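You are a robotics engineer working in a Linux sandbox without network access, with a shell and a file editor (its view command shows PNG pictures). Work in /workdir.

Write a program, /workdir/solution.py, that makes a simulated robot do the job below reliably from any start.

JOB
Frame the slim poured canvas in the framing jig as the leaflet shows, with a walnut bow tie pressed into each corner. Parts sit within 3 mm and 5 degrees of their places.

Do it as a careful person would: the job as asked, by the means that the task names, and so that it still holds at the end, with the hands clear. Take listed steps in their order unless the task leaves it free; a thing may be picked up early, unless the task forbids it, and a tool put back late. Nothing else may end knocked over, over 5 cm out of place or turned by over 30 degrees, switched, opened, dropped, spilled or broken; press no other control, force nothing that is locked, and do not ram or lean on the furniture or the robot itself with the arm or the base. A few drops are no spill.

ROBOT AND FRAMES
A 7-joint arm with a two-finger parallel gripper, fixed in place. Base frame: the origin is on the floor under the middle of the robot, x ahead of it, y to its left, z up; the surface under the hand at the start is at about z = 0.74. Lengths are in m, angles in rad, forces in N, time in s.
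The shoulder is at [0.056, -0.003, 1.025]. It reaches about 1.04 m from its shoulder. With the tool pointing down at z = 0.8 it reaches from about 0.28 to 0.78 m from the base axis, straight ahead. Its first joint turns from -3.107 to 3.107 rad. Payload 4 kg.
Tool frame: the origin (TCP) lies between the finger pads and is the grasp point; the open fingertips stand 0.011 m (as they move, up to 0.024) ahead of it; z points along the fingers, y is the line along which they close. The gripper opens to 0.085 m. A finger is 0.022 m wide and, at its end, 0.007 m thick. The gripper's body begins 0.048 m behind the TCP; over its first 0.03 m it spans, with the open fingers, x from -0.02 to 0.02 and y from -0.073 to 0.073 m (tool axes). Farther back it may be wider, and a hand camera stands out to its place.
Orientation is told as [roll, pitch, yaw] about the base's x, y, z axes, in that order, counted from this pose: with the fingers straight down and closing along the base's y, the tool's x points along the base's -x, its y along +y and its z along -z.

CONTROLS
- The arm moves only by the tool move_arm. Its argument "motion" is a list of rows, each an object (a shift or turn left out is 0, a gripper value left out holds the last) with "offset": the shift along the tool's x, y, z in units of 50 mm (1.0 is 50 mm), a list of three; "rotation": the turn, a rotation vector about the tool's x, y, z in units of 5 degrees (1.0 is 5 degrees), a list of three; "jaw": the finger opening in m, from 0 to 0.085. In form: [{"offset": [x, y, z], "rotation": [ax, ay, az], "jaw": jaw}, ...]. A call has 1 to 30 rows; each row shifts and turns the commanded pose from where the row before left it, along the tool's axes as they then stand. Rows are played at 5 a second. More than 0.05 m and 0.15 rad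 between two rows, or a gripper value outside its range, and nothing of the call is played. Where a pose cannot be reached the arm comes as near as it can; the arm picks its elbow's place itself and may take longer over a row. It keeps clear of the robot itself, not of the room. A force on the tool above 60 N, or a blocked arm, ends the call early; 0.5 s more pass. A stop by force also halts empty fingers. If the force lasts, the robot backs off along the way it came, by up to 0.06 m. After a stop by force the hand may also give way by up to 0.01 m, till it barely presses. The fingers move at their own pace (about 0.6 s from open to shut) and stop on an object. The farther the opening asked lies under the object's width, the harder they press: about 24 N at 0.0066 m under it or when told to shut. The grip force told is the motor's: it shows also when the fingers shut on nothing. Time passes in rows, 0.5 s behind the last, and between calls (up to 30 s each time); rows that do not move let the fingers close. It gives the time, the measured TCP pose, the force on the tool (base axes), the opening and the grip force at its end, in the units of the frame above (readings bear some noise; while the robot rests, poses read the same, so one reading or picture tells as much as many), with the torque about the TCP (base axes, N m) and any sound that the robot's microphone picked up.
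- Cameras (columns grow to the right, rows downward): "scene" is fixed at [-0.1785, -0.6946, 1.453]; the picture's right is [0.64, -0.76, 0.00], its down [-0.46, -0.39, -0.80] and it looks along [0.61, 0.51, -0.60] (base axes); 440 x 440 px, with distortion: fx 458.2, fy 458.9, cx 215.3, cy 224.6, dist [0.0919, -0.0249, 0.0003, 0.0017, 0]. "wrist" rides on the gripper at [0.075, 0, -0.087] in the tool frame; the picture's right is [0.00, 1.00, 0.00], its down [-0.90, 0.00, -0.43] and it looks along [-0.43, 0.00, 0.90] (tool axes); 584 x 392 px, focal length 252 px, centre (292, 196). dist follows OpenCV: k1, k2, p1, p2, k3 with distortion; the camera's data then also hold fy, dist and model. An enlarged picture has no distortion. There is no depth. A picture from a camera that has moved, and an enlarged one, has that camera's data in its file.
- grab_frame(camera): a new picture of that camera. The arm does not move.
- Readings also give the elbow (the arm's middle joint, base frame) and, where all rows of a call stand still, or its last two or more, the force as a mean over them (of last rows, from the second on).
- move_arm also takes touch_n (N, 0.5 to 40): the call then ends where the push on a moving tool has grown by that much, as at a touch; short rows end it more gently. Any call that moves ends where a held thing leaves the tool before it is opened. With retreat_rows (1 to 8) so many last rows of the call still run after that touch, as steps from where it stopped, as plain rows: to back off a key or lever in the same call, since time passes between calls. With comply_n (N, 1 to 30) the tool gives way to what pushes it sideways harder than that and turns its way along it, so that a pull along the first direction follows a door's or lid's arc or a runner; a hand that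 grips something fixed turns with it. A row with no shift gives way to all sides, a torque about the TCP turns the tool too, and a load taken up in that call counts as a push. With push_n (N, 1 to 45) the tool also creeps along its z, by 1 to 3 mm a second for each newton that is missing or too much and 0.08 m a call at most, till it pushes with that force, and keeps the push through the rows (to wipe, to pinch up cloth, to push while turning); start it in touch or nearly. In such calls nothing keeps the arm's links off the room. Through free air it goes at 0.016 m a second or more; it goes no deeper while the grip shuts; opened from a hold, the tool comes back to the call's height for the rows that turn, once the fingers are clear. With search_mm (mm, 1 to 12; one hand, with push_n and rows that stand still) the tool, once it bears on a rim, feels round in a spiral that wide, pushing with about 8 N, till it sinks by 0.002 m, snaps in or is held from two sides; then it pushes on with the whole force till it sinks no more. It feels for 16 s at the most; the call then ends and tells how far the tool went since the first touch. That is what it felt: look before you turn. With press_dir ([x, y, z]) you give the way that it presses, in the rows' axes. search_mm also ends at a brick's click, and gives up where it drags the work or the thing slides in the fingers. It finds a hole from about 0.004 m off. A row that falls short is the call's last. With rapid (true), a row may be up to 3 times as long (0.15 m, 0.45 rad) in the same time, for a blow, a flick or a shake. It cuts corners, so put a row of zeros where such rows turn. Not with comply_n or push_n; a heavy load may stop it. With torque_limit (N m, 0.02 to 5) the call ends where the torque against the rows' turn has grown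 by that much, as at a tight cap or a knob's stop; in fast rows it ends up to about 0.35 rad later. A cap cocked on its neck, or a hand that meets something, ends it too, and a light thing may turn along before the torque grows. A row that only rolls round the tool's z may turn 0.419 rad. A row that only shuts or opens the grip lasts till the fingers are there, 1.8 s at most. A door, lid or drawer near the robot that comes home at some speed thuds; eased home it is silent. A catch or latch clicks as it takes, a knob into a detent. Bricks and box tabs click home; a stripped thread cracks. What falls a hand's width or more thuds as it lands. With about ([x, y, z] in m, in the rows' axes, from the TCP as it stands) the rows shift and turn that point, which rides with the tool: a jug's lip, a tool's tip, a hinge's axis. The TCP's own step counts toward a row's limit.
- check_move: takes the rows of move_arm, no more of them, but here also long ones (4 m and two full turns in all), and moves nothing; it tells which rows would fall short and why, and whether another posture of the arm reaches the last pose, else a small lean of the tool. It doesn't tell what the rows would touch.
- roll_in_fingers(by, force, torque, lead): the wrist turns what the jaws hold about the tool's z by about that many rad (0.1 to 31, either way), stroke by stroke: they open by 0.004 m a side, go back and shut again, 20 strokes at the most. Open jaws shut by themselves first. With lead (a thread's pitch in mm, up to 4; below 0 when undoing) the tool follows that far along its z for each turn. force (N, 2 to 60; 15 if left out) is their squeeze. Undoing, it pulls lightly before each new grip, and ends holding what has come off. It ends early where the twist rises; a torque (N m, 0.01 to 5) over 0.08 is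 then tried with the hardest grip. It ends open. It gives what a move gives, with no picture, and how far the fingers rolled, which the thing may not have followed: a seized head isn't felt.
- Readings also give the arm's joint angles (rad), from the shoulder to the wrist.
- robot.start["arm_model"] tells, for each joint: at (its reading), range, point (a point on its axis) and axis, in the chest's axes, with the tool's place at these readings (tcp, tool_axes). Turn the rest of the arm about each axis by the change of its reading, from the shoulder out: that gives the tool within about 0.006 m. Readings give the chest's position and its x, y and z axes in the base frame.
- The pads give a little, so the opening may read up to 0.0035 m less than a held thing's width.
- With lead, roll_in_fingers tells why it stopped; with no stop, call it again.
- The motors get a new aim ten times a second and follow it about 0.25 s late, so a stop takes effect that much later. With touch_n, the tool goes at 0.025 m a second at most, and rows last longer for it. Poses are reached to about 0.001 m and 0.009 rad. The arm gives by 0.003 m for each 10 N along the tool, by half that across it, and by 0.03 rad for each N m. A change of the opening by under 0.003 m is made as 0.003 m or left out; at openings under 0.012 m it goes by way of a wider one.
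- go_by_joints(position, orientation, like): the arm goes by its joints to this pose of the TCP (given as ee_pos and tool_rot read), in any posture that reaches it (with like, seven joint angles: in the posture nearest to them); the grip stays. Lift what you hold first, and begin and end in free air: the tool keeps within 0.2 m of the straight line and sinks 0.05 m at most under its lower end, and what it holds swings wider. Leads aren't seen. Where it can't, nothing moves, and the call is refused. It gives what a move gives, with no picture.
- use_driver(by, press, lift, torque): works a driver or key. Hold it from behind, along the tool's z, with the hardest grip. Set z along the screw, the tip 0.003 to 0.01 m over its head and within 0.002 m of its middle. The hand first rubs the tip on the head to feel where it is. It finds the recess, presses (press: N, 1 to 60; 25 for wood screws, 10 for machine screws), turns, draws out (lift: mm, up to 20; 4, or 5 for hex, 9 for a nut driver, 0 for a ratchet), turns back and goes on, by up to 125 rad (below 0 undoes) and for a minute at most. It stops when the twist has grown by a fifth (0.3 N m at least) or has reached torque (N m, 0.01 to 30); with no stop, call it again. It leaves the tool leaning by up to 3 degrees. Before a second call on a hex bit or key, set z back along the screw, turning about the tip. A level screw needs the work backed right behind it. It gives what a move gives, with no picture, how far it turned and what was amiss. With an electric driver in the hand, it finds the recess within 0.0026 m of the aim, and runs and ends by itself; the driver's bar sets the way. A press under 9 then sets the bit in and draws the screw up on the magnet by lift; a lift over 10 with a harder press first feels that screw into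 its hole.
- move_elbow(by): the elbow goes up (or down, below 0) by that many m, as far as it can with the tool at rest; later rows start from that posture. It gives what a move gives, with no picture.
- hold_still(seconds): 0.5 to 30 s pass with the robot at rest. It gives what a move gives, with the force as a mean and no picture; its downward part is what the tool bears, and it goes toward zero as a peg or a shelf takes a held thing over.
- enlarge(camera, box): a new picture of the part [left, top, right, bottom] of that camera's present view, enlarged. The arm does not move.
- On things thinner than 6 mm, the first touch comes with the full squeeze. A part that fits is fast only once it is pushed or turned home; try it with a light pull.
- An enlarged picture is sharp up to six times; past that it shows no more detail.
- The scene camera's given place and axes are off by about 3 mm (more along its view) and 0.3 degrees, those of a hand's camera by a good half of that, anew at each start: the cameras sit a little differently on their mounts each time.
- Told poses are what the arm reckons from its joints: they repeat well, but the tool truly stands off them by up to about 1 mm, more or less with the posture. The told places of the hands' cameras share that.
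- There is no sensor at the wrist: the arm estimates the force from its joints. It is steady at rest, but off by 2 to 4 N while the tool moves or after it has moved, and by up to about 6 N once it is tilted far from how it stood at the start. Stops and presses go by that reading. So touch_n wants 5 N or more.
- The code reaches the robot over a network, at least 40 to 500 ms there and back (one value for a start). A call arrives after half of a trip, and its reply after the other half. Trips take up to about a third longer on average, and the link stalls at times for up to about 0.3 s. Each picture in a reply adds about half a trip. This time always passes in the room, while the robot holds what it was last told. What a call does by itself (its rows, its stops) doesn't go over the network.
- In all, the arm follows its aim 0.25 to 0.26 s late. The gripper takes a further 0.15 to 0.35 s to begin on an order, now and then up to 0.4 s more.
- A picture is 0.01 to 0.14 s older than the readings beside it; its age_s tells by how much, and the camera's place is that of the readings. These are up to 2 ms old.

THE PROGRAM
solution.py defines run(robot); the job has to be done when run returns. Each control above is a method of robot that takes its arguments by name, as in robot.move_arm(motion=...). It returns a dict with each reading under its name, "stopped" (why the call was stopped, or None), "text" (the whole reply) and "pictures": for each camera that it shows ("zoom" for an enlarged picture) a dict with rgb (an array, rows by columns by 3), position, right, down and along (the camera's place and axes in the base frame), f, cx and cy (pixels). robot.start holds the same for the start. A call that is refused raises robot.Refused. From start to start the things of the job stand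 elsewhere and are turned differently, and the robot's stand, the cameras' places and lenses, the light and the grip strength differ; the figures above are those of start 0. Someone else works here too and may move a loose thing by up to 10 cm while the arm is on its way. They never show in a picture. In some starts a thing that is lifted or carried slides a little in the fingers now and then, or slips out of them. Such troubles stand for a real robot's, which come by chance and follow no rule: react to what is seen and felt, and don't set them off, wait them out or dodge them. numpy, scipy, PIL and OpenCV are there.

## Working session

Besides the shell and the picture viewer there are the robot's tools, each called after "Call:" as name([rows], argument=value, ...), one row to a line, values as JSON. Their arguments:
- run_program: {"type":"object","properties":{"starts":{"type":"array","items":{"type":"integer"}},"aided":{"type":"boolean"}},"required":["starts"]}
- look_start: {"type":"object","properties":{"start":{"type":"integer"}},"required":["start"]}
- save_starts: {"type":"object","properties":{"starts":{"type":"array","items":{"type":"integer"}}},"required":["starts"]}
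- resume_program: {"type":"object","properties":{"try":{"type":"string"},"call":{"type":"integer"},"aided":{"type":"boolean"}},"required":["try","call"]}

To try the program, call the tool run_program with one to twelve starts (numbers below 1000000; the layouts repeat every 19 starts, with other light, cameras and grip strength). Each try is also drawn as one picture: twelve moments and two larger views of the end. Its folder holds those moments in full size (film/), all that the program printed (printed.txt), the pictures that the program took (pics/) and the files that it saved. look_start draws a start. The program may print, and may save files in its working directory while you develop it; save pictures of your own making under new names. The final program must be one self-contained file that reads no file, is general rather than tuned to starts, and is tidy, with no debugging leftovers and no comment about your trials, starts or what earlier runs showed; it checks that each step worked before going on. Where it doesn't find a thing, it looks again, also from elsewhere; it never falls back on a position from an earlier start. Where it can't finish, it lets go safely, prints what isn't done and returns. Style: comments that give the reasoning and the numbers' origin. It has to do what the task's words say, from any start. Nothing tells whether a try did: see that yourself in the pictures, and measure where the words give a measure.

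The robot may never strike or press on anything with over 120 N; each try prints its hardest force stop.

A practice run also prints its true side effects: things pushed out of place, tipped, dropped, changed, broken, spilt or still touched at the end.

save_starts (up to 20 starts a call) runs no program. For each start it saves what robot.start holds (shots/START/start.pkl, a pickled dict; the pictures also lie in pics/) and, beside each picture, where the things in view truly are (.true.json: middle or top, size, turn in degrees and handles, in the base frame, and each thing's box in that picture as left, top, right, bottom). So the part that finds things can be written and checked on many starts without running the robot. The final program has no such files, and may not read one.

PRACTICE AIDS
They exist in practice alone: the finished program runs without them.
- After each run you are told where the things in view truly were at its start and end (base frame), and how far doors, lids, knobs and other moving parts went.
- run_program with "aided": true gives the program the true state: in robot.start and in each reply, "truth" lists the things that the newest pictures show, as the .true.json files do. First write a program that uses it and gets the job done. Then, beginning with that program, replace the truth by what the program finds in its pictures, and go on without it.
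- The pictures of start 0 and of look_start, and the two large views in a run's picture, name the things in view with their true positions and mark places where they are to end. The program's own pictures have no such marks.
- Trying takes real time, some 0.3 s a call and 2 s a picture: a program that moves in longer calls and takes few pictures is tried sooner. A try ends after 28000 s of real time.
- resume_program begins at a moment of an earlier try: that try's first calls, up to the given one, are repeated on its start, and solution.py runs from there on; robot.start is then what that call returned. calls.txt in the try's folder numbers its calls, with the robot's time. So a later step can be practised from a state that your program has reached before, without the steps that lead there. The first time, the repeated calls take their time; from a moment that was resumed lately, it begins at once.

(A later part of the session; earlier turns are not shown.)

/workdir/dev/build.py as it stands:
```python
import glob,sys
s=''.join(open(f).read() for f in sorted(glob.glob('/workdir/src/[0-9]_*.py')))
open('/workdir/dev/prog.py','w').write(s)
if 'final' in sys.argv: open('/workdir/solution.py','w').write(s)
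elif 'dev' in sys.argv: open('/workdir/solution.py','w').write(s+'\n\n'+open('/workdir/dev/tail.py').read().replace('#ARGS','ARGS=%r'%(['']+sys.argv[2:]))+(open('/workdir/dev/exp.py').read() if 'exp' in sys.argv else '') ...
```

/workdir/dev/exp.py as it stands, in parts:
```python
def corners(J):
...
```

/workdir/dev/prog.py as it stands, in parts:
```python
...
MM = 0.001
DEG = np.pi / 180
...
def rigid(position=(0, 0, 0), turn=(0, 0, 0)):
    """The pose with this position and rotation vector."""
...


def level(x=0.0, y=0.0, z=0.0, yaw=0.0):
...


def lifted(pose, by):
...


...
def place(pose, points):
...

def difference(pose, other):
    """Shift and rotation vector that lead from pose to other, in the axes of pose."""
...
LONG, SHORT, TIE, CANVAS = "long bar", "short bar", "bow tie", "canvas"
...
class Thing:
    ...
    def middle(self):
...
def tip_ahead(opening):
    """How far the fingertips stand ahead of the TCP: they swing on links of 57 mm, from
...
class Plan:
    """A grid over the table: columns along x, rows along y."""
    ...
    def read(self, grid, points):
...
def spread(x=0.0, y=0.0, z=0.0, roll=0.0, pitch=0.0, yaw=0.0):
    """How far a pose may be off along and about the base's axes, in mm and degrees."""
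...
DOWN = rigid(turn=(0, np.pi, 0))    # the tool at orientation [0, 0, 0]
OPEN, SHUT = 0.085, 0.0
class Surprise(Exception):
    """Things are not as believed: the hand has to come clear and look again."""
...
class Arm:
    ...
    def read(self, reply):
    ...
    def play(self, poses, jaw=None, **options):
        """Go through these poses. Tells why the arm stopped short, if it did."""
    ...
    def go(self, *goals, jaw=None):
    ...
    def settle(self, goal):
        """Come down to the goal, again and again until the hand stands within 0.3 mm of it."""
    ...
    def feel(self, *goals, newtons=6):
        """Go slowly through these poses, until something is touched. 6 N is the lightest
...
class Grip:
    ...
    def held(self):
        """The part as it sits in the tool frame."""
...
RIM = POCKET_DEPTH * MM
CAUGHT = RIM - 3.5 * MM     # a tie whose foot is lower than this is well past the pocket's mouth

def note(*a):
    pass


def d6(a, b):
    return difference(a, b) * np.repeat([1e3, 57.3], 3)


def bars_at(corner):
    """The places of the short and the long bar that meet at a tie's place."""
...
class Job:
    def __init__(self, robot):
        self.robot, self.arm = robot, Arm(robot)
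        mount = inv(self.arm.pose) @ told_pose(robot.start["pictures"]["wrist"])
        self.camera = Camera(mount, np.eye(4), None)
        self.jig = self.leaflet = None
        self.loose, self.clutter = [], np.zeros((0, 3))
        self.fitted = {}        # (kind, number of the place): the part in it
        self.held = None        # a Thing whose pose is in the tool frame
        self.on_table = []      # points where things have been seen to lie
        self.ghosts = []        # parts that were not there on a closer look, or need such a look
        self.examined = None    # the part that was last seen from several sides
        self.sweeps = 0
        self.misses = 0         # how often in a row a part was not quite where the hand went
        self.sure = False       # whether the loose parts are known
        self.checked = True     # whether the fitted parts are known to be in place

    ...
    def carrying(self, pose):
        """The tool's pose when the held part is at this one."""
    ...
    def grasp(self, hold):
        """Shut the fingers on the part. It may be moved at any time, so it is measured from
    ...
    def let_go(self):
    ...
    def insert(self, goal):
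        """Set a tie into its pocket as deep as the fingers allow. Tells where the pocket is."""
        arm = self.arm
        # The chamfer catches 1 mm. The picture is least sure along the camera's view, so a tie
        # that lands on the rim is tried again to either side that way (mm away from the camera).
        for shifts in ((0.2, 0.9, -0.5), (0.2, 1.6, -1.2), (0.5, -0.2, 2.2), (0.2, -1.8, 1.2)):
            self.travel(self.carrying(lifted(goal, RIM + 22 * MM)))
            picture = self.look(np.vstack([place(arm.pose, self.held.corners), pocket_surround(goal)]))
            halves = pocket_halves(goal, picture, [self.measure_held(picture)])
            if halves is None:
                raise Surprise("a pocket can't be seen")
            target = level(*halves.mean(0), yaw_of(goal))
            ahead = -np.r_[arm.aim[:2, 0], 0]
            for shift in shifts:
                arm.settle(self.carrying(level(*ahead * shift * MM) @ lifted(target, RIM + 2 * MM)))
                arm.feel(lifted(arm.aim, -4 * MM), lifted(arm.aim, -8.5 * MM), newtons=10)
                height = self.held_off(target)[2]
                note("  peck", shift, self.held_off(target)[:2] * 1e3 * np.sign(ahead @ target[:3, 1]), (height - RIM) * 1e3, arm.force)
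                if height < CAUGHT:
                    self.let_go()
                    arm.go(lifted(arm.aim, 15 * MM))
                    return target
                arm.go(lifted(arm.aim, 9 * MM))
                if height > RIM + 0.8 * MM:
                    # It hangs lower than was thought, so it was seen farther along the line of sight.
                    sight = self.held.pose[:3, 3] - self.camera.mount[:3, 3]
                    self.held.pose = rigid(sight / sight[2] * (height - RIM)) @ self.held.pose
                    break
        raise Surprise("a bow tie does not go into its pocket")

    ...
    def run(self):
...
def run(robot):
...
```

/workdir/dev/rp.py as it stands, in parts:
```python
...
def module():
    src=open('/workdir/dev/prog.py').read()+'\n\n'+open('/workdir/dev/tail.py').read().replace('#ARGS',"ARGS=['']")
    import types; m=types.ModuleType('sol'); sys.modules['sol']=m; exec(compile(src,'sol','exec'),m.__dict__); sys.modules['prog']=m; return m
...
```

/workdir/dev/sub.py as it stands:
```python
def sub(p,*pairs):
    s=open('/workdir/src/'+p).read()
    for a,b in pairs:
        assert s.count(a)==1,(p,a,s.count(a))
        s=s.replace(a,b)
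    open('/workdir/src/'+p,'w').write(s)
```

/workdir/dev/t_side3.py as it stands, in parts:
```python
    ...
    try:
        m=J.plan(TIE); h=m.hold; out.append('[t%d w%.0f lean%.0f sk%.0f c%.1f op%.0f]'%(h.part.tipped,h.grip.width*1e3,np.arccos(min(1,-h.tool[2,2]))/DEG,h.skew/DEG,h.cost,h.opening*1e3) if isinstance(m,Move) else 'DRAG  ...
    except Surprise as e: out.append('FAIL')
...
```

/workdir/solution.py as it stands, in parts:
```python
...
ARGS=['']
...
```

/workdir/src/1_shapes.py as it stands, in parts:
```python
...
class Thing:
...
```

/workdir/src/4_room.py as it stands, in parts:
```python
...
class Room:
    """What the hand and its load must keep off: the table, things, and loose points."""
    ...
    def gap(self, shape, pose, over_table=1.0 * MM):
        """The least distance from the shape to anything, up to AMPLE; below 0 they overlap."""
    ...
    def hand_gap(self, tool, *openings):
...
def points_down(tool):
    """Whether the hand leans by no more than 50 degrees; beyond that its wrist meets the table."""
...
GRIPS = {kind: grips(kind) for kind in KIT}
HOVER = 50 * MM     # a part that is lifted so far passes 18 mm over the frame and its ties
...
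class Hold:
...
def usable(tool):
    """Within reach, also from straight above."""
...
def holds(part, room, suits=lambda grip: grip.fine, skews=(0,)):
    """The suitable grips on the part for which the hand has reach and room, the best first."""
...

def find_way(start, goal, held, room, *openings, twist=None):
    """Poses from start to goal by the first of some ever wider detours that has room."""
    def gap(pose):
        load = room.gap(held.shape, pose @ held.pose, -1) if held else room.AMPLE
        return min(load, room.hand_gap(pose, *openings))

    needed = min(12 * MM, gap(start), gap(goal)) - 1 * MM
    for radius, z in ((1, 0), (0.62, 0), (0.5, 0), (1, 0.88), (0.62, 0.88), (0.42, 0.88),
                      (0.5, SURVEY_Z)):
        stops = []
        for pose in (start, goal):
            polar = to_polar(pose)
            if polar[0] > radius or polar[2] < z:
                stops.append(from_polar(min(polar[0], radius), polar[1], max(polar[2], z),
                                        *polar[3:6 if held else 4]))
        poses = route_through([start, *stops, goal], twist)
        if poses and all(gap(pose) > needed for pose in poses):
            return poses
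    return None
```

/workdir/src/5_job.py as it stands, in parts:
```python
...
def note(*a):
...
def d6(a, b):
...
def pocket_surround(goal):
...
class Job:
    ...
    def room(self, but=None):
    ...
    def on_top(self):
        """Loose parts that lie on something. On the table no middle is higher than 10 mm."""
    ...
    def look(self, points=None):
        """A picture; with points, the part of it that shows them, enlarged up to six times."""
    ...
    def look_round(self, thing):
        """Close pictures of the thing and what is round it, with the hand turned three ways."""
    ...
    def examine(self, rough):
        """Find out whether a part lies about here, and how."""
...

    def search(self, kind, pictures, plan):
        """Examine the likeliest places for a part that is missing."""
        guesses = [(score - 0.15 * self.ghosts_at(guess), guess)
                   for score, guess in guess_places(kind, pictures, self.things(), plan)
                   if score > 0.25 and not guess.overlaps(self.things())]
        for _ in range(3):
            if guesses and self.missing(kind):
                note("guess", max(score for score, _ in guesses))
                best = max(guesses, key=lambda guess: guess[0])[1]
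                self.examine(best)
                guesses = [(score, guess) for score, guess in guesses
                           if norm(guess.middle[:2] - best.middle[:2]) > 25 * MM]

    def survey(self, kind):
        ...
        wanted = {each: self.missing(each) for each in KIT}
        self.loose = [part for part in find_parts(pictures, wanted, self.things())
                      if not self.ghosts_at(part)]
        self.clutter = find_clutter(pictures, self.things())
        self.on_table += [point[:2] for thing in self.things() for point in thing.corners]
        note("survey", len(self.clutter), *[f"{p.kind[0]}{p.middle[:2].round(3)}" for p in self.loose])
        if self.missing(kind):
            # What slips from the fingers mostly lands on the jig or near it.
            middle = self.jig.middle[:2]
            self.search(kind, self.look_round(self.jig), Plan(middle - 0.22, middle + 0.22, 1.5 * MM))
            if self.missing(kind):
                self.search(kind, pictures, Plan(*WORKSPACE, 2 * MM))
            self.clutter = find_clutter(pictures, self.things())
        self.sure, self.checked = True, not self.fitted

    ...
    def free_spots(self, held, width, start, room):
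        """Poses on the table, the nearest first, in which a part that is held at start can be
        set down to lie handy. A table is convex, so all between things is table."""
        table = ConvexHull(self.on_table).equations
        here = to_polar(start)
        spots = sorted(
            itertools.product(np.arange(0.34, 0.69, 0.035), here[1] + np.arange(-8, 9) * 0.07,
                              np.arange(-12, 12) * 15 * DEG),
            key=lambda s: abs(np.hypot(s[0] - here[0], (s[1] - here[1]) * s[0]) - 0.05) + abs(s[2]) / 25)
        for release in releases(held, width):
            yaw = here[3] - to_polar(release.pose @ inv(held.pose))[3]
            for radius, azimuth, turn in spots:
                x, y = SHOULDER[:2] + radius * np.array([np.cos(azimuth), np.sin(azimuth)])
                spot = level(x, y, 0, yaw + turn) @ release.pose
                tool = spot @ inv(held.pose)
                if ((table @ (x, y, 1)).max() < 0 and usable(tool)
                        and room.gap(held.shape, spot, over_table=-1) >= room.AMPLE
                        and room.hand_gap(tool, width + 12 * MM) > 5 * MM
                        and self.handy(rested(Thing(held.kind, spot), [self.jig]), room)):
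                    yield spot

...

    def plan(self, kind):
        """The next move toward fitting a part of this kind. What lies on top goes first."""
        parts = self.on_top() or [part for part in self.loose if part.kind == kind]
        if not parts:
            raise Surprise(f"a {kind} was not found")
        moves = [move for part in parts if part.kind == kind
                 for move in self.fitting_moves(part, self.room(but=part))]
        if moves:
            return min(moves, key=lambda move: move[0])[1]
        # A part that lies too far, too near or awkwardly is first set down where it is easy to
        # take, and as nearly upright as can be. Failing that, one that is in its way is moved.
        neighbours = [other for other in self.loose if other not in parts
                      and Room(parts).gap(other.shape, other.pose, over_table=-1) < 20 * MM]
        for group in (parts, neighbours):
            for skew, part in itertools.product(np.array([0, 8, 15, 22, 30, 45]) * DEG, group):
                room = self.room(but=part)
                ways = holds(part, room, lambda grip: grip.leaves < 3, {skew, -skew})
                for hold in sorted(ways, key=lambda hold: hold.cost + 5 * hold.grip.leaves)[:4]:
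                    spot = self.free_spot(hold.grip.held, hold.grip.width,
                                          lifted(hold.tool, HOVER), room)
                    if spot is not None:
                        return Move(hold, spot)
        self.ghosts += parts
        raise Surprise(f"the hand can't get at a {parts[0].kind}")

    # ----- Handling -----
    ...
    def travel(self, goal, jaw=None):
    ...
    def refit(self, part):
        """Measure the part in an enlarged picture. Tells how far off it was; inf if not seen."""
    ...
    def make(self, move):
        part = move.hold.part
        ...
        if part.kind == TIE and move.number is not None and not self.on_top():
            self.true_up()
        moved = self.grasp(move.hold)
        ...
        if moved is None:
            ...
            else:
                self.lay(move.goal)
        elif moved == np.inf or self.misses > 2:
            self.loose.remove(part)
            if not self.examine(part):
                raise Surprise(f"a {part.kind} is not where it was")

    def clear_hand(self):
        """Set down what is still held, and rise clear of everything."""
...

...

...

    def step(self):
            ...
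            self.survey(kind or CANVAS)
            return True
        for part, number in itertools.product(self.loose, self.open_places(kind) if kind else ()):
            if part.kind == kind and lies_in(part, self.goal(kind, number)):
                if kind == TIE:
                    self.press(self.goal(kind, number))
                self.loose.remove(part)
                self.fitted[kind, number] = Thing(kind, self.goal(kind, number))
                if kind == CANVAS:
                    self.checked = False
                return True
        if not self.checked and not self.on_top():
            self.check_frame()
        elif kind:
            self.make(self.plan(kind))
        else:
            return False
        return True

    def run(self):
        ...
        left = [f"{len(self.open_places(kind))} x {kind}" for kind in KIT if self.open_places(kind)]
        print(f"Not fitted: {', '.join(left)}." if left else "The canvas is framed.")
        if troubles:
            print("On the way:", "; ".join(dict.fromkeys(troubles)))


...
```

```bash
cd /workdir && cat dev/exp.py | head -40; python - <<'E'
exec(open('dev/sub.py').read())
sub('4_room.py',('''def find_way(start''','''def drag_way(part, room):
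    """Where to put the shut fingertips on a part that is hemmed in, and where to draw them so
    that it gets the most room; or None. 25 mm make room for a finger behind it."""
    foot, top = part.corners[:, 2].min(), part.corners[:, 2].max()
    walls = Room([], room.points[room.points[:, 2] > foot + 3 * MM])

    def gaps(shift):
        return [walls.gap(part.shape, level(*share * shift) @ part.pose, over_table=-1)
                for share in np.linspace(0, 1, 9)]

    shifts = [place(level(yaw=yaw), (25 * MM, 0, 0)) for yaw in np.arange(0, 360, 15) * DEG]
    for shift in sorted(shifts, key=lambda shift: -sum(gaps(shift)))[:3]:
        # The walls may be as high as the part; then the fingertips bear on its open side only.
        for share, yaw in itertools.product((0, 0.12, 0.24, 0.36), np.arange(0, 360, 15) * DEG):
            tool = level(*(part.middle + share * shift)[:2], top + tip_ahead(SHUT), yaw) @ DOWN
            way = tool, level(*shift) @ tool
            if all(usable(pose) and room.hand_gap(pose, SHUT) > 1.2 * MM for pose in way):
                return way
    return None


def find_way(start'''))
sub('5_job.py',('''    def plan(self, kind):
        """The next move toward fitting a part of this kind. What lies on top goes first."""
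        parts = self.on_top() or [part for part in self.loose if part.kind == kind]
        if not parts:
            raise Surprise(f"a {kind} was not found")
        moves''','''    def plan(self, kind, parts):
        """The next move toward fitting a part of this kind, with one of these parts; or None."""
        moves'''),
('''        self.ghosts += parts
        raise Surprise(f"the hand can't get at a {parts[0].kind}")
''','''        return None
'''),
('''    def clear_hand(self):''','''    def drag(self, part):
        """Draw a part that the fingers can't get round into the open: rubber holds it more
        firmly from above than wood does from below."""
        arm, way = self.arm, drag_way(part, self.room(but=part))
        if way is None:
            self.ghosts.append(part)
            raise Surprise(f"the hand can't get at a {part.kind}")
        self.travel(lifted(way[0], HOVER), OPEN)
        if self.refit(part) < 2 * MM:
            arm.go(lifted(way[0], 15 * MM), jaw=SHUT)
            arm.feel(lifted(way[0], -4 * MM))
            # The arm gives by 0.3 mm for each newton, so 2.5 mm lower it presses with 8 N.
            start = lifted(arm.aim, -2.5 * MM)
            note("drag", d6(way[0], arm.pose), (way[1] - way[0])[:3, 3] * 1e3)
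            arm.feel(start, way[1] @ inv(way[0]) @ start, newtons=25)
            note("dragged", d6(way[1], arm.pose), arm.force)
            arm.play([lifted(arm.aim, 5 * MM)])
            arm.go(lifted(arm.aim, HOVER))
            part.pose = way[1] @ inv(way[0]) @ part.pose
        self.find_again(part)

    def clear_hand(self):'''),
('''        elif moved == np.inf or self.misses > 2:
            self.loose.remove(part)
            if not self.examine(part):
                raise Surprise(f"a {part.kind} is not where it was")
''','''        elif moved == np.inf or self.misses > 2:
            self.find_again(part)
'''),
('''    def search(self, kind''','''    def find_again(self, part):
        self.loose.remove(part)
        if not self.examine(part):
            raise Surprise(f"a {part.kind} is not where it was")

    def search(self, kind'''),
('''        elif kind:
            self.make(self.plan(kind))
        else:
            return False
        return True
''','''            return True
        if kind is None:
            return False
        # What lies on top of other things goes first.
        parts = self.on_top() or [part for part in self.loose if part.kind == kind]
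        if not parts:
            raise Surprise(f"a {kind} was not found")
        if move := self.plan(kind, parts):
            self.make(move)
        else:
            self.drag(parts[0])
        return True
'''))
E
sed -i 's/m=J.plan(TIE); h=m.hold; out.append(/m=J.plan(TIE,[t]); h=m and m.hold; w=None if m else drag_way(t,J.room(but=t)); out.append(/; s/else .DRAG %s.%(m.shift\*1e3))/else "DRAG %s"%(w and ((w[0][:2,3]-t.middle[:2])*1e3,(w[1]-w[0])[:2,3]*1e3),))/' dev/t_side3.py; python dev/build.py; python dev/t_side3.py 0 25 in | grep -v "\[t"
```

```text
def corners(J):
    x,y=J.jig.pose[:2,3]
    J.travel(level(x,y,TABLE_Z+.17,yaw_of(J.jig.pose)+(np.pi if J.arm.twist<0 else 0)*0)@DOWN@level(x=.03),OPEN)
    out={}
    for i in J.open_places(TIE):
        goal=J.jig.pose@PLACES[TIE][i]
        p=J.look(place(goal,raised(rectangle(.02,.02),RIM)))
        h=[locate(Thing(POCKET,goal@level(yaw=a)),p,spread(1.2,1.2)) for a in (0,np.pi)]
        d=[d6(goal,f.pose)[:2] for f in h]; out[i]=(d[0]+d[1])/2
        print(i,'%.2f %.2f'%(h[0].support,h[1].support),'gap/offset',(d[0]-d[1]).round(2),'mid',out[i].round(2))
    return out
def clamp(J,i):
    arm=J.arm; p=PLACES[TIE][i][:2,3]; out=np.arctan2(*np.sign(p)[::-1])
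    tools=[J.jig.pose@level(*p,11*MM,out)@level(x=-5.5*MM,yaw=a)@DOWN@level(z=-tip_ahead(.056)) for a in (np.pi/2,-np.pi/2)]
    tool=min((t for t in tools if usable(t)),key=lambda t:abs(wrist_twist(t)))
    J.travel(lifted(tool,.035),jaw=.068); print(arm.feel(tool)); arm.set_jaw(SHUT); arm.play([arm.aim]*2); print('clamp',i,arm.opening,arm.force,d6(tool,arm.pose).round(2)); J.look()
    arm.set_jaw(.068); arm.go(lifted(tool,.04))
def _main(J):
    corners(J); clamp(J,0); corners(J); clamp(J,2); corners(J); clamp(J,0); corners(J)
(-90, 0, 0) [-71.  14.  12.] DRAG (array([0., 0.]), array([12.5, 21.7])) 41.4s
(180, 0, 0) [70. 18. 13.] DRAG (array([0., 0.]), array([ 17.7, -17.7])) 21.6s
(180, 0, 0) [-67.  19.  13.] DRAG (array([0., 0.]), array([21.7, 12.5])) 12.5s
(90, 0, 0) [71.  5. 12.] DRAG (array([0., 0.]), array([  6.5, -24.1])) 30.1s
(180, 0, 0) [ 69. -22.  13.] DRAG (array([0., 0.]), array([-21.7, -12.5])) 11.2s
```

```bash
cd /workdir && cat > dev/exp.py <<'E'

def _put(J,u,v,yaw,lean,z):
    arm=J.arm
    parts=[p for p in J.loose if p.kind==TIE]
    m=J.plan(TIE,parts); part=m.hold.part
    while J.grasp(m.hold) is not None: m=J.plan(TIE,parts); part=m.hold.part
    J.loose.remove(part); arm.go(lifted(arm.aim,HOVER))
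    for flip in (0,np.pi):
        pose=J.jig.pose@level(u*MM,v*MM,z*MM,yaw*DEG+flip)@rigid((0,0,.007),(lean*DEG,0,0))@level(z=-.007)
        if usable(J.carrying(pose)): break
    J.travel(J.carrying(lifted(pose,.03))); arm.feel(J.carrying(pose)); J.let_go(); arm.go(lifted(arm.aim,.05))
def _main(J):
    try:
        for c in CASES: _put(J,*c)
    except Surprise as e: print('setup',e)
    J.sure=False; J.run()
E
echo 'CASES=[(70,21,0,0,13),(-73,-17,90,0,13)]' >> dev/exp.py
grep -n "MOVE bow" runs/031_start202/notes.txt runs/031_start209/notes.txt runs/031_start207/notes.txt | cut -c1-90; N=$(grep "MOVE bow" runs/031_start202/notes.txt | head -1 | cut -d' ' -f1); python dev/build.py dev snap 031_start202 $N exp
```

```text
runs/031_start202/notes.txt:35:111 MOVE bow tie 2 [545.94 -296.39 747.00] -> [590.27 -178.
runs/031_start202/notes.txt:47:137 MOVE bow tie 0 [642.98 -295.75 747.00] -> [590.44 19.01
runs/031_start202/notes.txt:58:164 MOVE bow tie 1 [687.49 -193.25 747.00] -> [498.44 19.09
runs/031_start202/notes.txt:68:188 MOVE bow tie 3 [678.94 -148.98 747.00] -> [498.27 -178.
runs/031_start209/notes.txt:35:104 MOVE bow tie 2 [361.07 -551.44 747.00] -> [591.43 -229.
runs/031_start209/notes.txt:47:133 MOVE bow tie 1 [525.88 -458.69 747.00] -> [499.74 -30.9
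runs/031_start209/notes.txt:58:159 MOVE bow tie 0 [435.95 -507.96 747.00] -> [591.74 -31.0
runs/031_start209/notes.txt:68:184 MOVE bow tie 3 [484.51 -377.63 747.00] -> [499.43 -228.
runs/031_start207/notes.txt:35:103 MOVE bow tie 0 [633.68 -120.09 747.00] -> [640.75 218.5
runs/031_start207/notes.txt:47:132 MOVE bow tie 3 [658.11 -200.72 747.00] -> [548.80 20.53
runs/031_start207/notes.txt:65:174 MOVE bow tie 2 [693.13 -159.55 747.00] -> [640.80 20.55
runs/031_start207/notes.txt:75:199 MOVE bow tie 1 [489.34 -75.43 747.00] -> [548.75 218.53
```

Call:
resume_program(try="031_start202", call=111)

```text
start 202: the program ran to its end; ended at 887 s after 348 calls; force stops 0; side effects: none; picture: runs/032_start202/film.png
truly, at the start (base frame, m): long frame bar middle [0.402, 0.262, 0.749], turned 128.0 degrees; short frame bar middle [0.46, -0.325, 0.749], turned -107.0 degrees; long frame bar middle [0.547, 0.228, 0.749], turned -96.0 degrees; short frame bar middle [0.273, -0.239, 0.749], turned 99.0 degrees; walnut bow tie middle [0.643, -0.296, 0.747], turned -179.0 degrees; walnut bow tie middle [0.68, -0.149, 0.747], turned -36.0 degrees; walnut bow tie middle [0.688, -0.194, 0.747], turned -127.0 degrees; walnut bow tie middle [0.546, -0.296, 0.747], turned -102.0 degrees; slim poured canvas middle [0.736, 0.32, 0.75], turned -3.0 degrees
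truly, at the end (base frame, m): long frame bar middle [0.585, -0.08, 0.761], turned 90.0 degrees; short frame bar middle [0.545, -0.174, 0.761], turned 0.0 degrees; long frame bar middle [0.505, -0.081, 0.761], turned -90.0 degrees; short frame bar middle [0.545, 0.013, 0.761], turned -180.0 degrees; walnut bow tie middle [0.499, -0.179, 0.765], turned -45.0 degrees; walnut bow tie middle [0.59, -0.179, 0.765], turned -135.0 degrees; walnut bow tie middle [0.591, 0.019, 0.765], turned 135.0 degrees; walnut bow tie middle [0.499, 0.018, 0.765], turned -134.0 degrees; slim poured canvas middle [0.544, -0.08, 0.768], turned -90.0 degrees; frame leaflet middle [0.829, -0.012, 0.873], turned -86.0 degrees
The canvas is framed.
calls 348 cpu 408 surprises 0
```

```bash
cd /workdir && grep -v "held\|in jig\|settled\|halves" runs/032_start202/notes.txt | cut -c1-170 | head -70
```

```text
113 look bow tie 0.98 0.73 346 [0.04 0.08 -0.75]
116 look bow tie 0.97 0.62 461 [0.20 -0.15 -0.01]
117 grip 20.00 [-0.23 0.18 -0.66 -0.29 0.00 -0.16]
124 look bow tie 0.99 0.72 346 [-0.13 -0.02 -0.12]
127 look bow tie 0.99 0.60 468 [-0.36 0.44 -0.01]
128 grip 20.00 [-1.45 -0.51 -0.56 -0.11 -0.17 0.12]
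155 survey 22865 c[0.734 0.32 ] b[ 0.679 -0.148] b[ 0.687 -0.193]
161 guess 0.61
167 examine bow tie [522.36 -8.95 765.00] [522.67 -10.84 765.00] [0.00 -0.00 1.00] 91.02
167 guess 0.58
173 examine bow tie [558.36 -154.45 768.00] [560.04 -153.39 765.00] [0.00 0.00 1.00] -0.25
176 look bow tie 0.96 0.65 323 [0.12 0.04 -0.10]
178 drag [-1.28 -0.46 0.72 -0.00 0.29 0.09] [21.65 -12.50 0.00]
179 dragged [-1.02 -0.19 4.02 -0.00 0.29 0.09] [-0.70 -0.80 1.60]
187 examine bow tie [544.27 -23.23 765.00] [535.97 -15.75 763.50] [0.06 1.00 -0.01] 84.42
190 look bow tie 0.92 0.56 324 [0.44 -0.32 -0.13]
192 drag [0.63 -0.25 0.82 0.29 0.00 0.10] [-12.50 21.65 0.00]
193 dragged [1.19 0.36 3.52 -0.00 0.11 0.10] [0.10 0.40 1.50]
201 examine bow tie [547.98 -132.06 765.00] [555.41 -140.99 763.60] [0.06 -1.00 -0.01] 11.72
204 look bow tie 0.79 0.54 308 [-0.00 0.00 0.00]
206 drag [-0.61 -0.94 2.59 -0.23 0.23 0.33] [12.50 -21.65 0.00]
207 dragged [0.75 -1.76 4.39 -0.23 0.17 -0.13] [-1.80 -3.10 5.40]
215 examine bow tie [548.60 -37.52 763.50] [540.96 -19.25 763.00] [0.00 1.00 -0.00] 94.57
215 MOVE bow tie None [540.96 -19.25 763.00] -> [528.55 104.22] skew 30.00 lean 30.00 cost 7.24
217 look bow tie 0.82 0.74 233 [-0.24 0.00 -0.00]
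220 look bow tie 0.83 0.71 330 [-0.15 0.00 -0.00]
223 grip 14.00 [-0.11 0.65 0.07 -0.02 0.20 0.24]
226 down [0.31 0.54 0.76]
231 look bow tie 0.88 0.74 312 [0.04 0.01 0.01]
233 drag [-1.53 -0.83 1.35 -0.23 -0.11 -0.07] [-12.50 21.65 0.00]
234 dragged [0.11 -0.76 7.05 -0.11 0.11 0.10] [-0.10 0.80 1.00]
242 examine bow tie [543.14 -119.75 763.60] [553.55 -139.33 763.49] [0.06 -1.00 -0.01] 11.53
245 look bow tie 0.84 0.70 294 [-0.05 -0.00 0.00]
247 drag [-0.83 -0.60 1.24 -0.23 0.11 0.10] [-12.50 21.65 0.00]
248 dragged [0.69 -0.46 3.84 -0.11 0.11 0.10] [1.40 -0.30 0.90]
256 examine bow tie [541.04 -117.89 763.49] [551.15 -134.34 763.00] [0.00 -1.00 0.00] 12.38
256 MOVE bow tie None [551.15 -134.34 763.00] -> [423.87 -188.94] skew 0.00 lean 15.00 cost 3.70
259 look bow tie 0.84 0.67 274 [0.10 -0.00 0.00]
262 look bow tie 0.67 0.55 390 [-0.36 0.00 0.00]
263 grip 14.30 [-0.06 0.33 -0.63 -0.06 0.07 -0.20]
266 down [-0.99 -0.39 0.45]
274 MOVE bow tie 2 [679.11 -147.63 747.00] -> [590.27 -178.99] skew 0.00 lean 0.00 cost 0.00
282 shift ('short bar', 1) [-0.55 1.10 -0.00]
284 look short bar 1.00 279 [0.27 -0.69 0.01]
287 look short bar 0.99 262 [0.23 0.03 -0.01]
288 grip 32.00 [0.33 -0.42 0.46 0.29 -0.11 0.16]
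301 look bow tie 0.99 0.60 339 [-0.52 0.82 -3.20]
304 look bow tie 0.99 0.61 456 [-0.23 0.06 -0.00]
305 grip 20.00 [-1.34 0.06 -0.26 0.29 0.29 0.31]
312   peck 0.20 [-0.19 -0.41] -6.87 [1.60 -1.30 1.80]
316   press 25 -1.32 [-5.70 2.70 22.60]
319 MOVE bow tie 0 [687.46 -192.55 747.00] -> [590.44 19.01] skew 0.00 lean 0.00 cost 0.00
327 look bow tie 0.99 0.73 347 [-1.01 -0.38 -0.56]
330 look bow tie 0.96 0.60 455 [-0.49 0.04 -0.02]
331 grip 20.00 [0.06 0.52 0.04 -0.11 -0.23 0.07]
336   peck 0.20 [-0.40 -0.30] -6.86 [-0.40 -0.20 1.40]
340   press 25 -1.22 [-6.20 -0.10 18.90]
343 MOVE bow tie None [534.31 108.19 746.00] -> [551.43 154.01] skew 0.00 lean 30.00 cost 3.43
345 look bow tie 0.87 0.59 370 [-1.73 0.00 0.00]
348 look bow tie 0.99 0.74 463 [0.23 -0.00 0.00]
349 grip 20.00 [-0.31 0.21 0.74 -0.19 -0.02 -0.13]
352 down [-0.22 -0.03 1.06]
354 MOVE bow tie 1 [551.76 155.79 747.00] -> [498.44 19.09] skew 0.00 lean 0.00 cost 0.00
360 look bow tie 0.99 0.73 336 [0.22 3.31 0.06]
363 look bow tie 0.99 0.63 454 [0.21 0.02 -0.04]
364 grip 20.00 [-0.47 0.66 -0.16 -0.00 -0.00 -0.31]
372   peck 0.20 [0.17 -0.16] -6.99 [-0.20 -0.10 1.00]
376   press 25 -0.82 [-1.00 0.00 4.10]
379 MOVE bow tie None [422.37 -182.11 746.00] -> [373.49 -205.79] skew 0.00 lean 30.00 cost 2.93
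381 look bow tie 0.74 0.63 297 [-0.65 -0.00 0.00]
```

```bash
cd /workdir && python - <<'E'
import sys,re,glob,numpy as np
num=lambda s:[float(x) for x in re.findall(r'-?\d+\.\d+',s)]
A=[]
for run in sorted(glob.glob('runs/03[01]_*')):
    P=[num(l) for l in open(f'{run}/notes.txt') if 'peck' in l]
    y=[p[2] for p in P if p[3]<-3.5]; A.append(y); print(run[5:],y,'miss',[p[2] for p in P if p[3]>=-3.5][:9])
A=np.array(A); print(A.mean(),A.std(),A.mean(1).std(),(A-A.mean(1,keepdims=True)).std()*np.sqrt(4/3))
E
```

```text
030_start121 [-0.88, -0.69, -0.43, -0.41] miss [0.15, 0.22, -0.77, -0.19, 1.72, -1.82, -0.68, -1.15, 1.46]
030_start128 [0.69, 0.0, 0.1, -0.25] miss [-0.37]
030_start134 [1.08, 0.96, 0.28, 0.29] miss [0.11, -0.45]
030_start151 [-0.62, 0.22, -0.59, -0.13] miss [-0.16, 0.34, -0.86]
030_start160 [0.53, 0.59, 0.25, 1.14] miss [-0.53, 0.01]
030_start174 [0.7, -0.04, 0.47, 0.11] miss [0.33, 1.25]
030_start175 [0.15, 1.03, 0.2, 0.09] miss [-0.17, -0.19]
030_start178 [0.34, -0.06, -0.33, -0.58] miss []
030_start19 [-0.21, 0.62, 0.22, 0.58] miss []
030_start22 [-0.76, -0.6, 0.37, -0.37] miss [-0.2, 0.5]
030_start26 [-0.21, -0.48, -0.16, -1.77] miss [-0.12, 0.38, -0.26, -0.03, 1.39, -0.88, 0.54, -0.17, 1.81]
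030_start41 [0.69, 0.86, 0.24, 0.42] miss [0.01, 0.34]
031_start128 [0.28, -0.01, 0.36, -0.19] miss []
031_start134 [0.76, 1.47, 0.34, 0.43] miss [-0.79, -0.32, -0.32, -1.17, -0.19]
031_start200 [0.47, 0.67, -0.05, -0.43] miss [-0.32]
031_start201 [-0.23, -0.35, -0.48, -0.92] miss [-0.15, 0.23, -0.45, -0.01, 1.54, -1.64, 0.23, -0.23, 1.61]
031_start202 [0.23, 0.51, 0.08, 0.33] miss []
031_start203 [0.17, 0.12, -0.78, -0.81] miss [0.14, 0.49, 0.46, 0.46]
031_start204 [-0.17, -0.43, -0.69, -0.8] miss [0.64, 0.92, 0.4, 0.47]
031_start205 [-0.06, -0.79, -0.46, -0.64] miss [-0.08, 0.9, -0.29, 0.22]
031_start206 [-1.05, -0.09, -0.14, -1.02] miss [-0.22, -0.14, 2.12, 0.01, 0.58]
031_start207 [0.28, 0.01, 0.45, -0.18] miss []
031_start208 [-0.95, -0.6, -0.36, -0.72] miss [0.33, 0.61, 0.1, 0.46, 0.19, 0.83]
031_start209 [0.46, 0.35, 0.56, -0.1] miss []
-0.01583333333333334 0.5705911895179906 0.45182999814335284 0.4023662648770534
```

```bash
cd /workdir && python - <<'E'
exec(open('dev/sub.py').read())
sub('5_job.py',('''        # The chamfer catches 1 mm. The picture is least sure along the camera's view, so a tie
        # that lands on the rim is tried again to either side that way (mm away from the camera).
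        for shifts in ((0.2, 0.9, -0.5), (0.2, 1.6, -1.2), (0.5, -0.2, 2.2), (0.2, -1.8, 1.2)):
''','''        # The chamfer catches 1 mm. The picture is least sure along the camera's view, so a tie
        # that lands on the rim is tried again to either side that way (mm away from the camera).
        # The camera's error is the same at each pocket, so the ties that are in give the middle.
        for shifts in ((0, 0.7, -0.7), (0, -1.3, 1.3), (0.4, -0.4, 2), (0, -2, 1)):
'''),
('''            for shift in shifts:
                arm.settle(self.carrying(level(*ahead * shift * MM) @ lifted(target, RIM + 2 * MM)))
''','''            for shift in np.mean(self.entries) + np.array(shifts) * MM:
                arm.settle(self.carrying(level(*ahead * shift) @ lifted(target, RIM + 2 * MM)))
'''),
('''note("  peck", shift,''','''note("  peck", shift * 1e3,'''),
('''                if height < CAUGHT:
                    self.let_go()
''','''                if height < CAUGHT:
                    self.entries.append(ahead @ (arm.pose @ self.held.pose - target)[:3, 3])
                    self.let_go()
'''),
('''        self.sweeps = 0
''','''        self.entries = [0.0]    # how far beyond the pockets, as they were seen, ties went in
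        self.sweeps = 0
'''))
E
cat > dev/build.py <<'E'
import glob,sys,re
s=''.join(open(f).read() for f in sorted(glob.glob('/workdir/src/[0-9]_*.py')))
open('/workdir/dev/prog.py','w').write(s)
def final(s):
    s=s.replace('def note(*a):\n    pass\n\n\n','').replace('def d6(a, b):\n    return difference(a, b) * np.repeat([1e3, 57.3], 3)\n\n\n','')
    s=re.sub(r'(?m)^ *note\(.*\n','',s); assert 'note(' not in s and 'd6(' not in s
    return re.sub(r'\n{4,}','\n\n\n',s)
open('/workdir/dev/final.py','w').write(final(s))
if 'final' in sys.argv: open('/workdir/solution.py','w').write(final(s))
elif 'dev' in sys.argv: open('/workdir/solution.py','w').write(s+'\n\n'+open('/workdir/dev/tail.py').read().replace('#ARGS','ARGS=%r'%(['']+sys.argv[2:]))+(open('/workdir/dev/exp.py').read() if 'exp' in sys.argv else ''))
E
python dev/build.py dev; awk 'length>100{print FILENAME":"FNR": "length": "$0}' dev/final.py; python -m pyflakes dev/final.py 2>&1 | head; python - <<'E'
import ast,re,collections
s=open('/workdir/dev/final.py').read(); t=ast.parse(s)
names=set()
for n in ast.walk(t):
    if isinstance(n,(ast.FunctionDef,ast.ClassDef)): names.add(n.name)
    if isinstance(n,ast.Name) and isinstance(n.ctx,ast.Store): names.add(n.id)
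    if isinstance(n,ast.Attribute) and isinstance(n.ctx,ast.Store): names.add(n.attr)
    if isinstance(n,ast.arg): names.add(n.arg)
loads=collections.Counter()
for n in ast.walk(t):
    if isinstance(n,ast.Name) and isinstance(n.ctx,ast.Load): loads[n.id]+=1
    if isinstance(n,ast.Attribute) and isinstance(n.ctx,ast.Load): loads[n.attr]+=1
print([n for n in names if not loads[n]])
E
```

```text
dev/final.py:298: 102:     return Thing(thing.kind, lifted(thing.pose, -(thing.corners @ normal + offset).min() / normal[2]))
dev/final.py:1145: 102:     choice = [grip for grip in GRIPS[part.kind] if points_down(part.pose @ grip.tool) and suits(grip)]
dev/final.py:1401: 102:             self.search(kind, self.look_round(self.jig), Plan(middle - 0.22, middle + 0.22, 1.5 * MM))
dev/final.py:1444: 101:         """Whether one easy move takes the part to its place, or a quarter turn nearer to upright."""
dev/final.py:1446: 101:             return any(hold.cost < 4 for hold in holds(part, room, lambda g: g.leaves < part.tipped))
dev/final.py:1457: 105:             key=lambda s: abs(np.hypot(s[0] - here[0], (s[1] - here[1]) * s[0]) - 0.05) + abs(s[2]) / 25)
dev/final.py:1565: 106:         doubt = spread(3, 0.7, 0.5, 0.3, 4, 0.7) if held.kind == TIE else spread(6, 0.5, 2.5, 0.3, 4, 0.5)
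dev/final.py:1668: 103:             picture = self.look(np.vstack([place(arm.pose, self.held.corners), pocket_surround(goal)]))
dev/final.py:1685: 102:                     # It hangs lower than was thought, so it was seen farther along the line of sight.
dev/final.py:1692: 101:         """Press a tie home with the shut fingers, harder if it stays high, and see that it is in."""
python3.13: No module named pyflakes
['__init__', 'force', '_']
```

```bash
cd /workdir && python - <<'E'
exec(open('dev/sub.py').read())
sub('1_shapes.py',('''    return Thing(thing.kind, lifted(thing.pose, -(thing.corners @ normal + offset).min() / normal[2]))
''','''    height = (thing.corners @ normal + offset).min() / normal[2]
    return Thing(thing.kind, lifted(thing.pose, -height))
'''))
sub('4_room.py',('''    choice = [grip for grip in GRIPS[part.kind] if points_down(part.pose @ grip.tool) and suits(grip)]
''','''    choice = [grip for grip in GRIPS[part.kind]
              if points_down(part.pose @ grip.tool) and suits(grip)]
'''))
sub('5_job.py',('''            middle = self.jig.middle[:2]
            self.search(kind, self.look_round(self.jig), Plan(middle - 0.22, middle + 0.22, 1.5 * MM))
''','''            near = Plan(self.jig.middle[:2] - 0.22, self.jig.middle[:2] + 0.22, 1.5 * MM)
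            self.search(kind, self.look_round(self.jig), near)
'''),
('''        """Whether one easy move takes the part to its place, or a quarter turn nearer to upright."""
        if part.tipped:
            return any(hold.cost < 4 for hold in holds(part, room, lambda g: g.leaves < part.tipped))
''','''        """Whether one easy move takes the part to its place, or nearer to upright."""
        if part.tipped:
            ways = holds(part, room, lambda grip: grip.leaves < part.tipped)
            return any(hold.cost < 4 for hold in ways)
'''),
('''        spots = sorted(
            itertools.product(np.arange(0.34, 0.69, 0.035), here[1] + np.arange(-8, 9) * 0.07,
                              np.arange(-12, 12) * 15 * DEG),
            key=lambda s: abs(np.hypot(s[0] - here[0], (s[1] - here[1]) * s[0]) - 0.05) + abs(s[2]) / 25)
''','''
        def effort(spot):
            radius, azimuth, turn = spot
            distance = np.hypot(radius - here[0], (azimuth - here[1]) * radius)
            return abs(distance - 0.05) + abs(turn) / 25

        spots = sorted(
            itertools.product(np.arange(0.34, 0.69, 0.035), here[1] + np.arange(-8, 9) * 0.07,
                              np.arange(-12, 12) * 15 * DEG), key=effort)
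'''),
('''        doubt = spread(3, 0.7, 0.5, 0.3, 4, 0.7) if held.kind == TIE else spread(6, 0.5, 2.5, 0.3, 4, 0.5)
''','''        doubt = (spread(3, 0.7, 0.5, 0.3, 4, 0.7) if held.kind == TIE
                 else spread(6, 0.5, 2.5, 0.3, 4, 0.5))
'''),
('''            picture = self.look(np.vstack([place(arm.pose, self.held.corners), pocket_surround(goal)]))
''','''            picture = self.look([*place(arm.pose, self.held.corners), *pocket_surround(goal)])
'''),
('''                    # It hangs lower than was thought, so it was seen farther along the line of sight.
''','''                    # It hangs lower than was thought, so it is farther along the line of sight.
'''),
('''"""Press a tie home with the shut fingers, harder if it stays high, and see that it is in."""''','''"""Press a tie home with the shut fingers, harder if it stays high, and look at it."""'''),
('''        print(f"Not fitted: {', '.join(left)}." if left else "The canvas is framed.")
''','''        if left:
            print(f"Not fitted: {', '.join(left)}.")
        else:
            print("The canvas is framed." if self.checked else "The frame could not be checked.")
'''))
s=open('dev/build.py').read().replace("    s=re.sub(r'(?m)^ *note","    s=s.replace('        self.force = np.array(reply[\"force\"])\\n','')\n    s=re.sub(r'(?m)^ *note"); open('dev/build.py','w').write(s)
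E
python dev/build.py dev; awk 'length>100{print FILENAME":"FNR": "length": "$0}' dev/final.py; grep -c "self.force" dev/final.py
cat > dev/ok.py <<'E'
import sys,glob,re
for run in sorted(glob.glob(f'runs/{sys.argv[1]}_*')):
    N=open(run+'/notes.txt').read()
    P=[float(l.split('] ')[1].split()[0]) for l in N.split('\n') if 'peck' in l]
    print(run[5:],'pecks',len(P),'shifts',N.count(' shift '),'drags',N.count(' drag '),'exam',N.count('examine'),'none',N.count('nothing'),[l.replace('SURPRISE ','')[:40] for l in N.split('\n') if 'SURPRISE' in l])
E
```

```text
0
```

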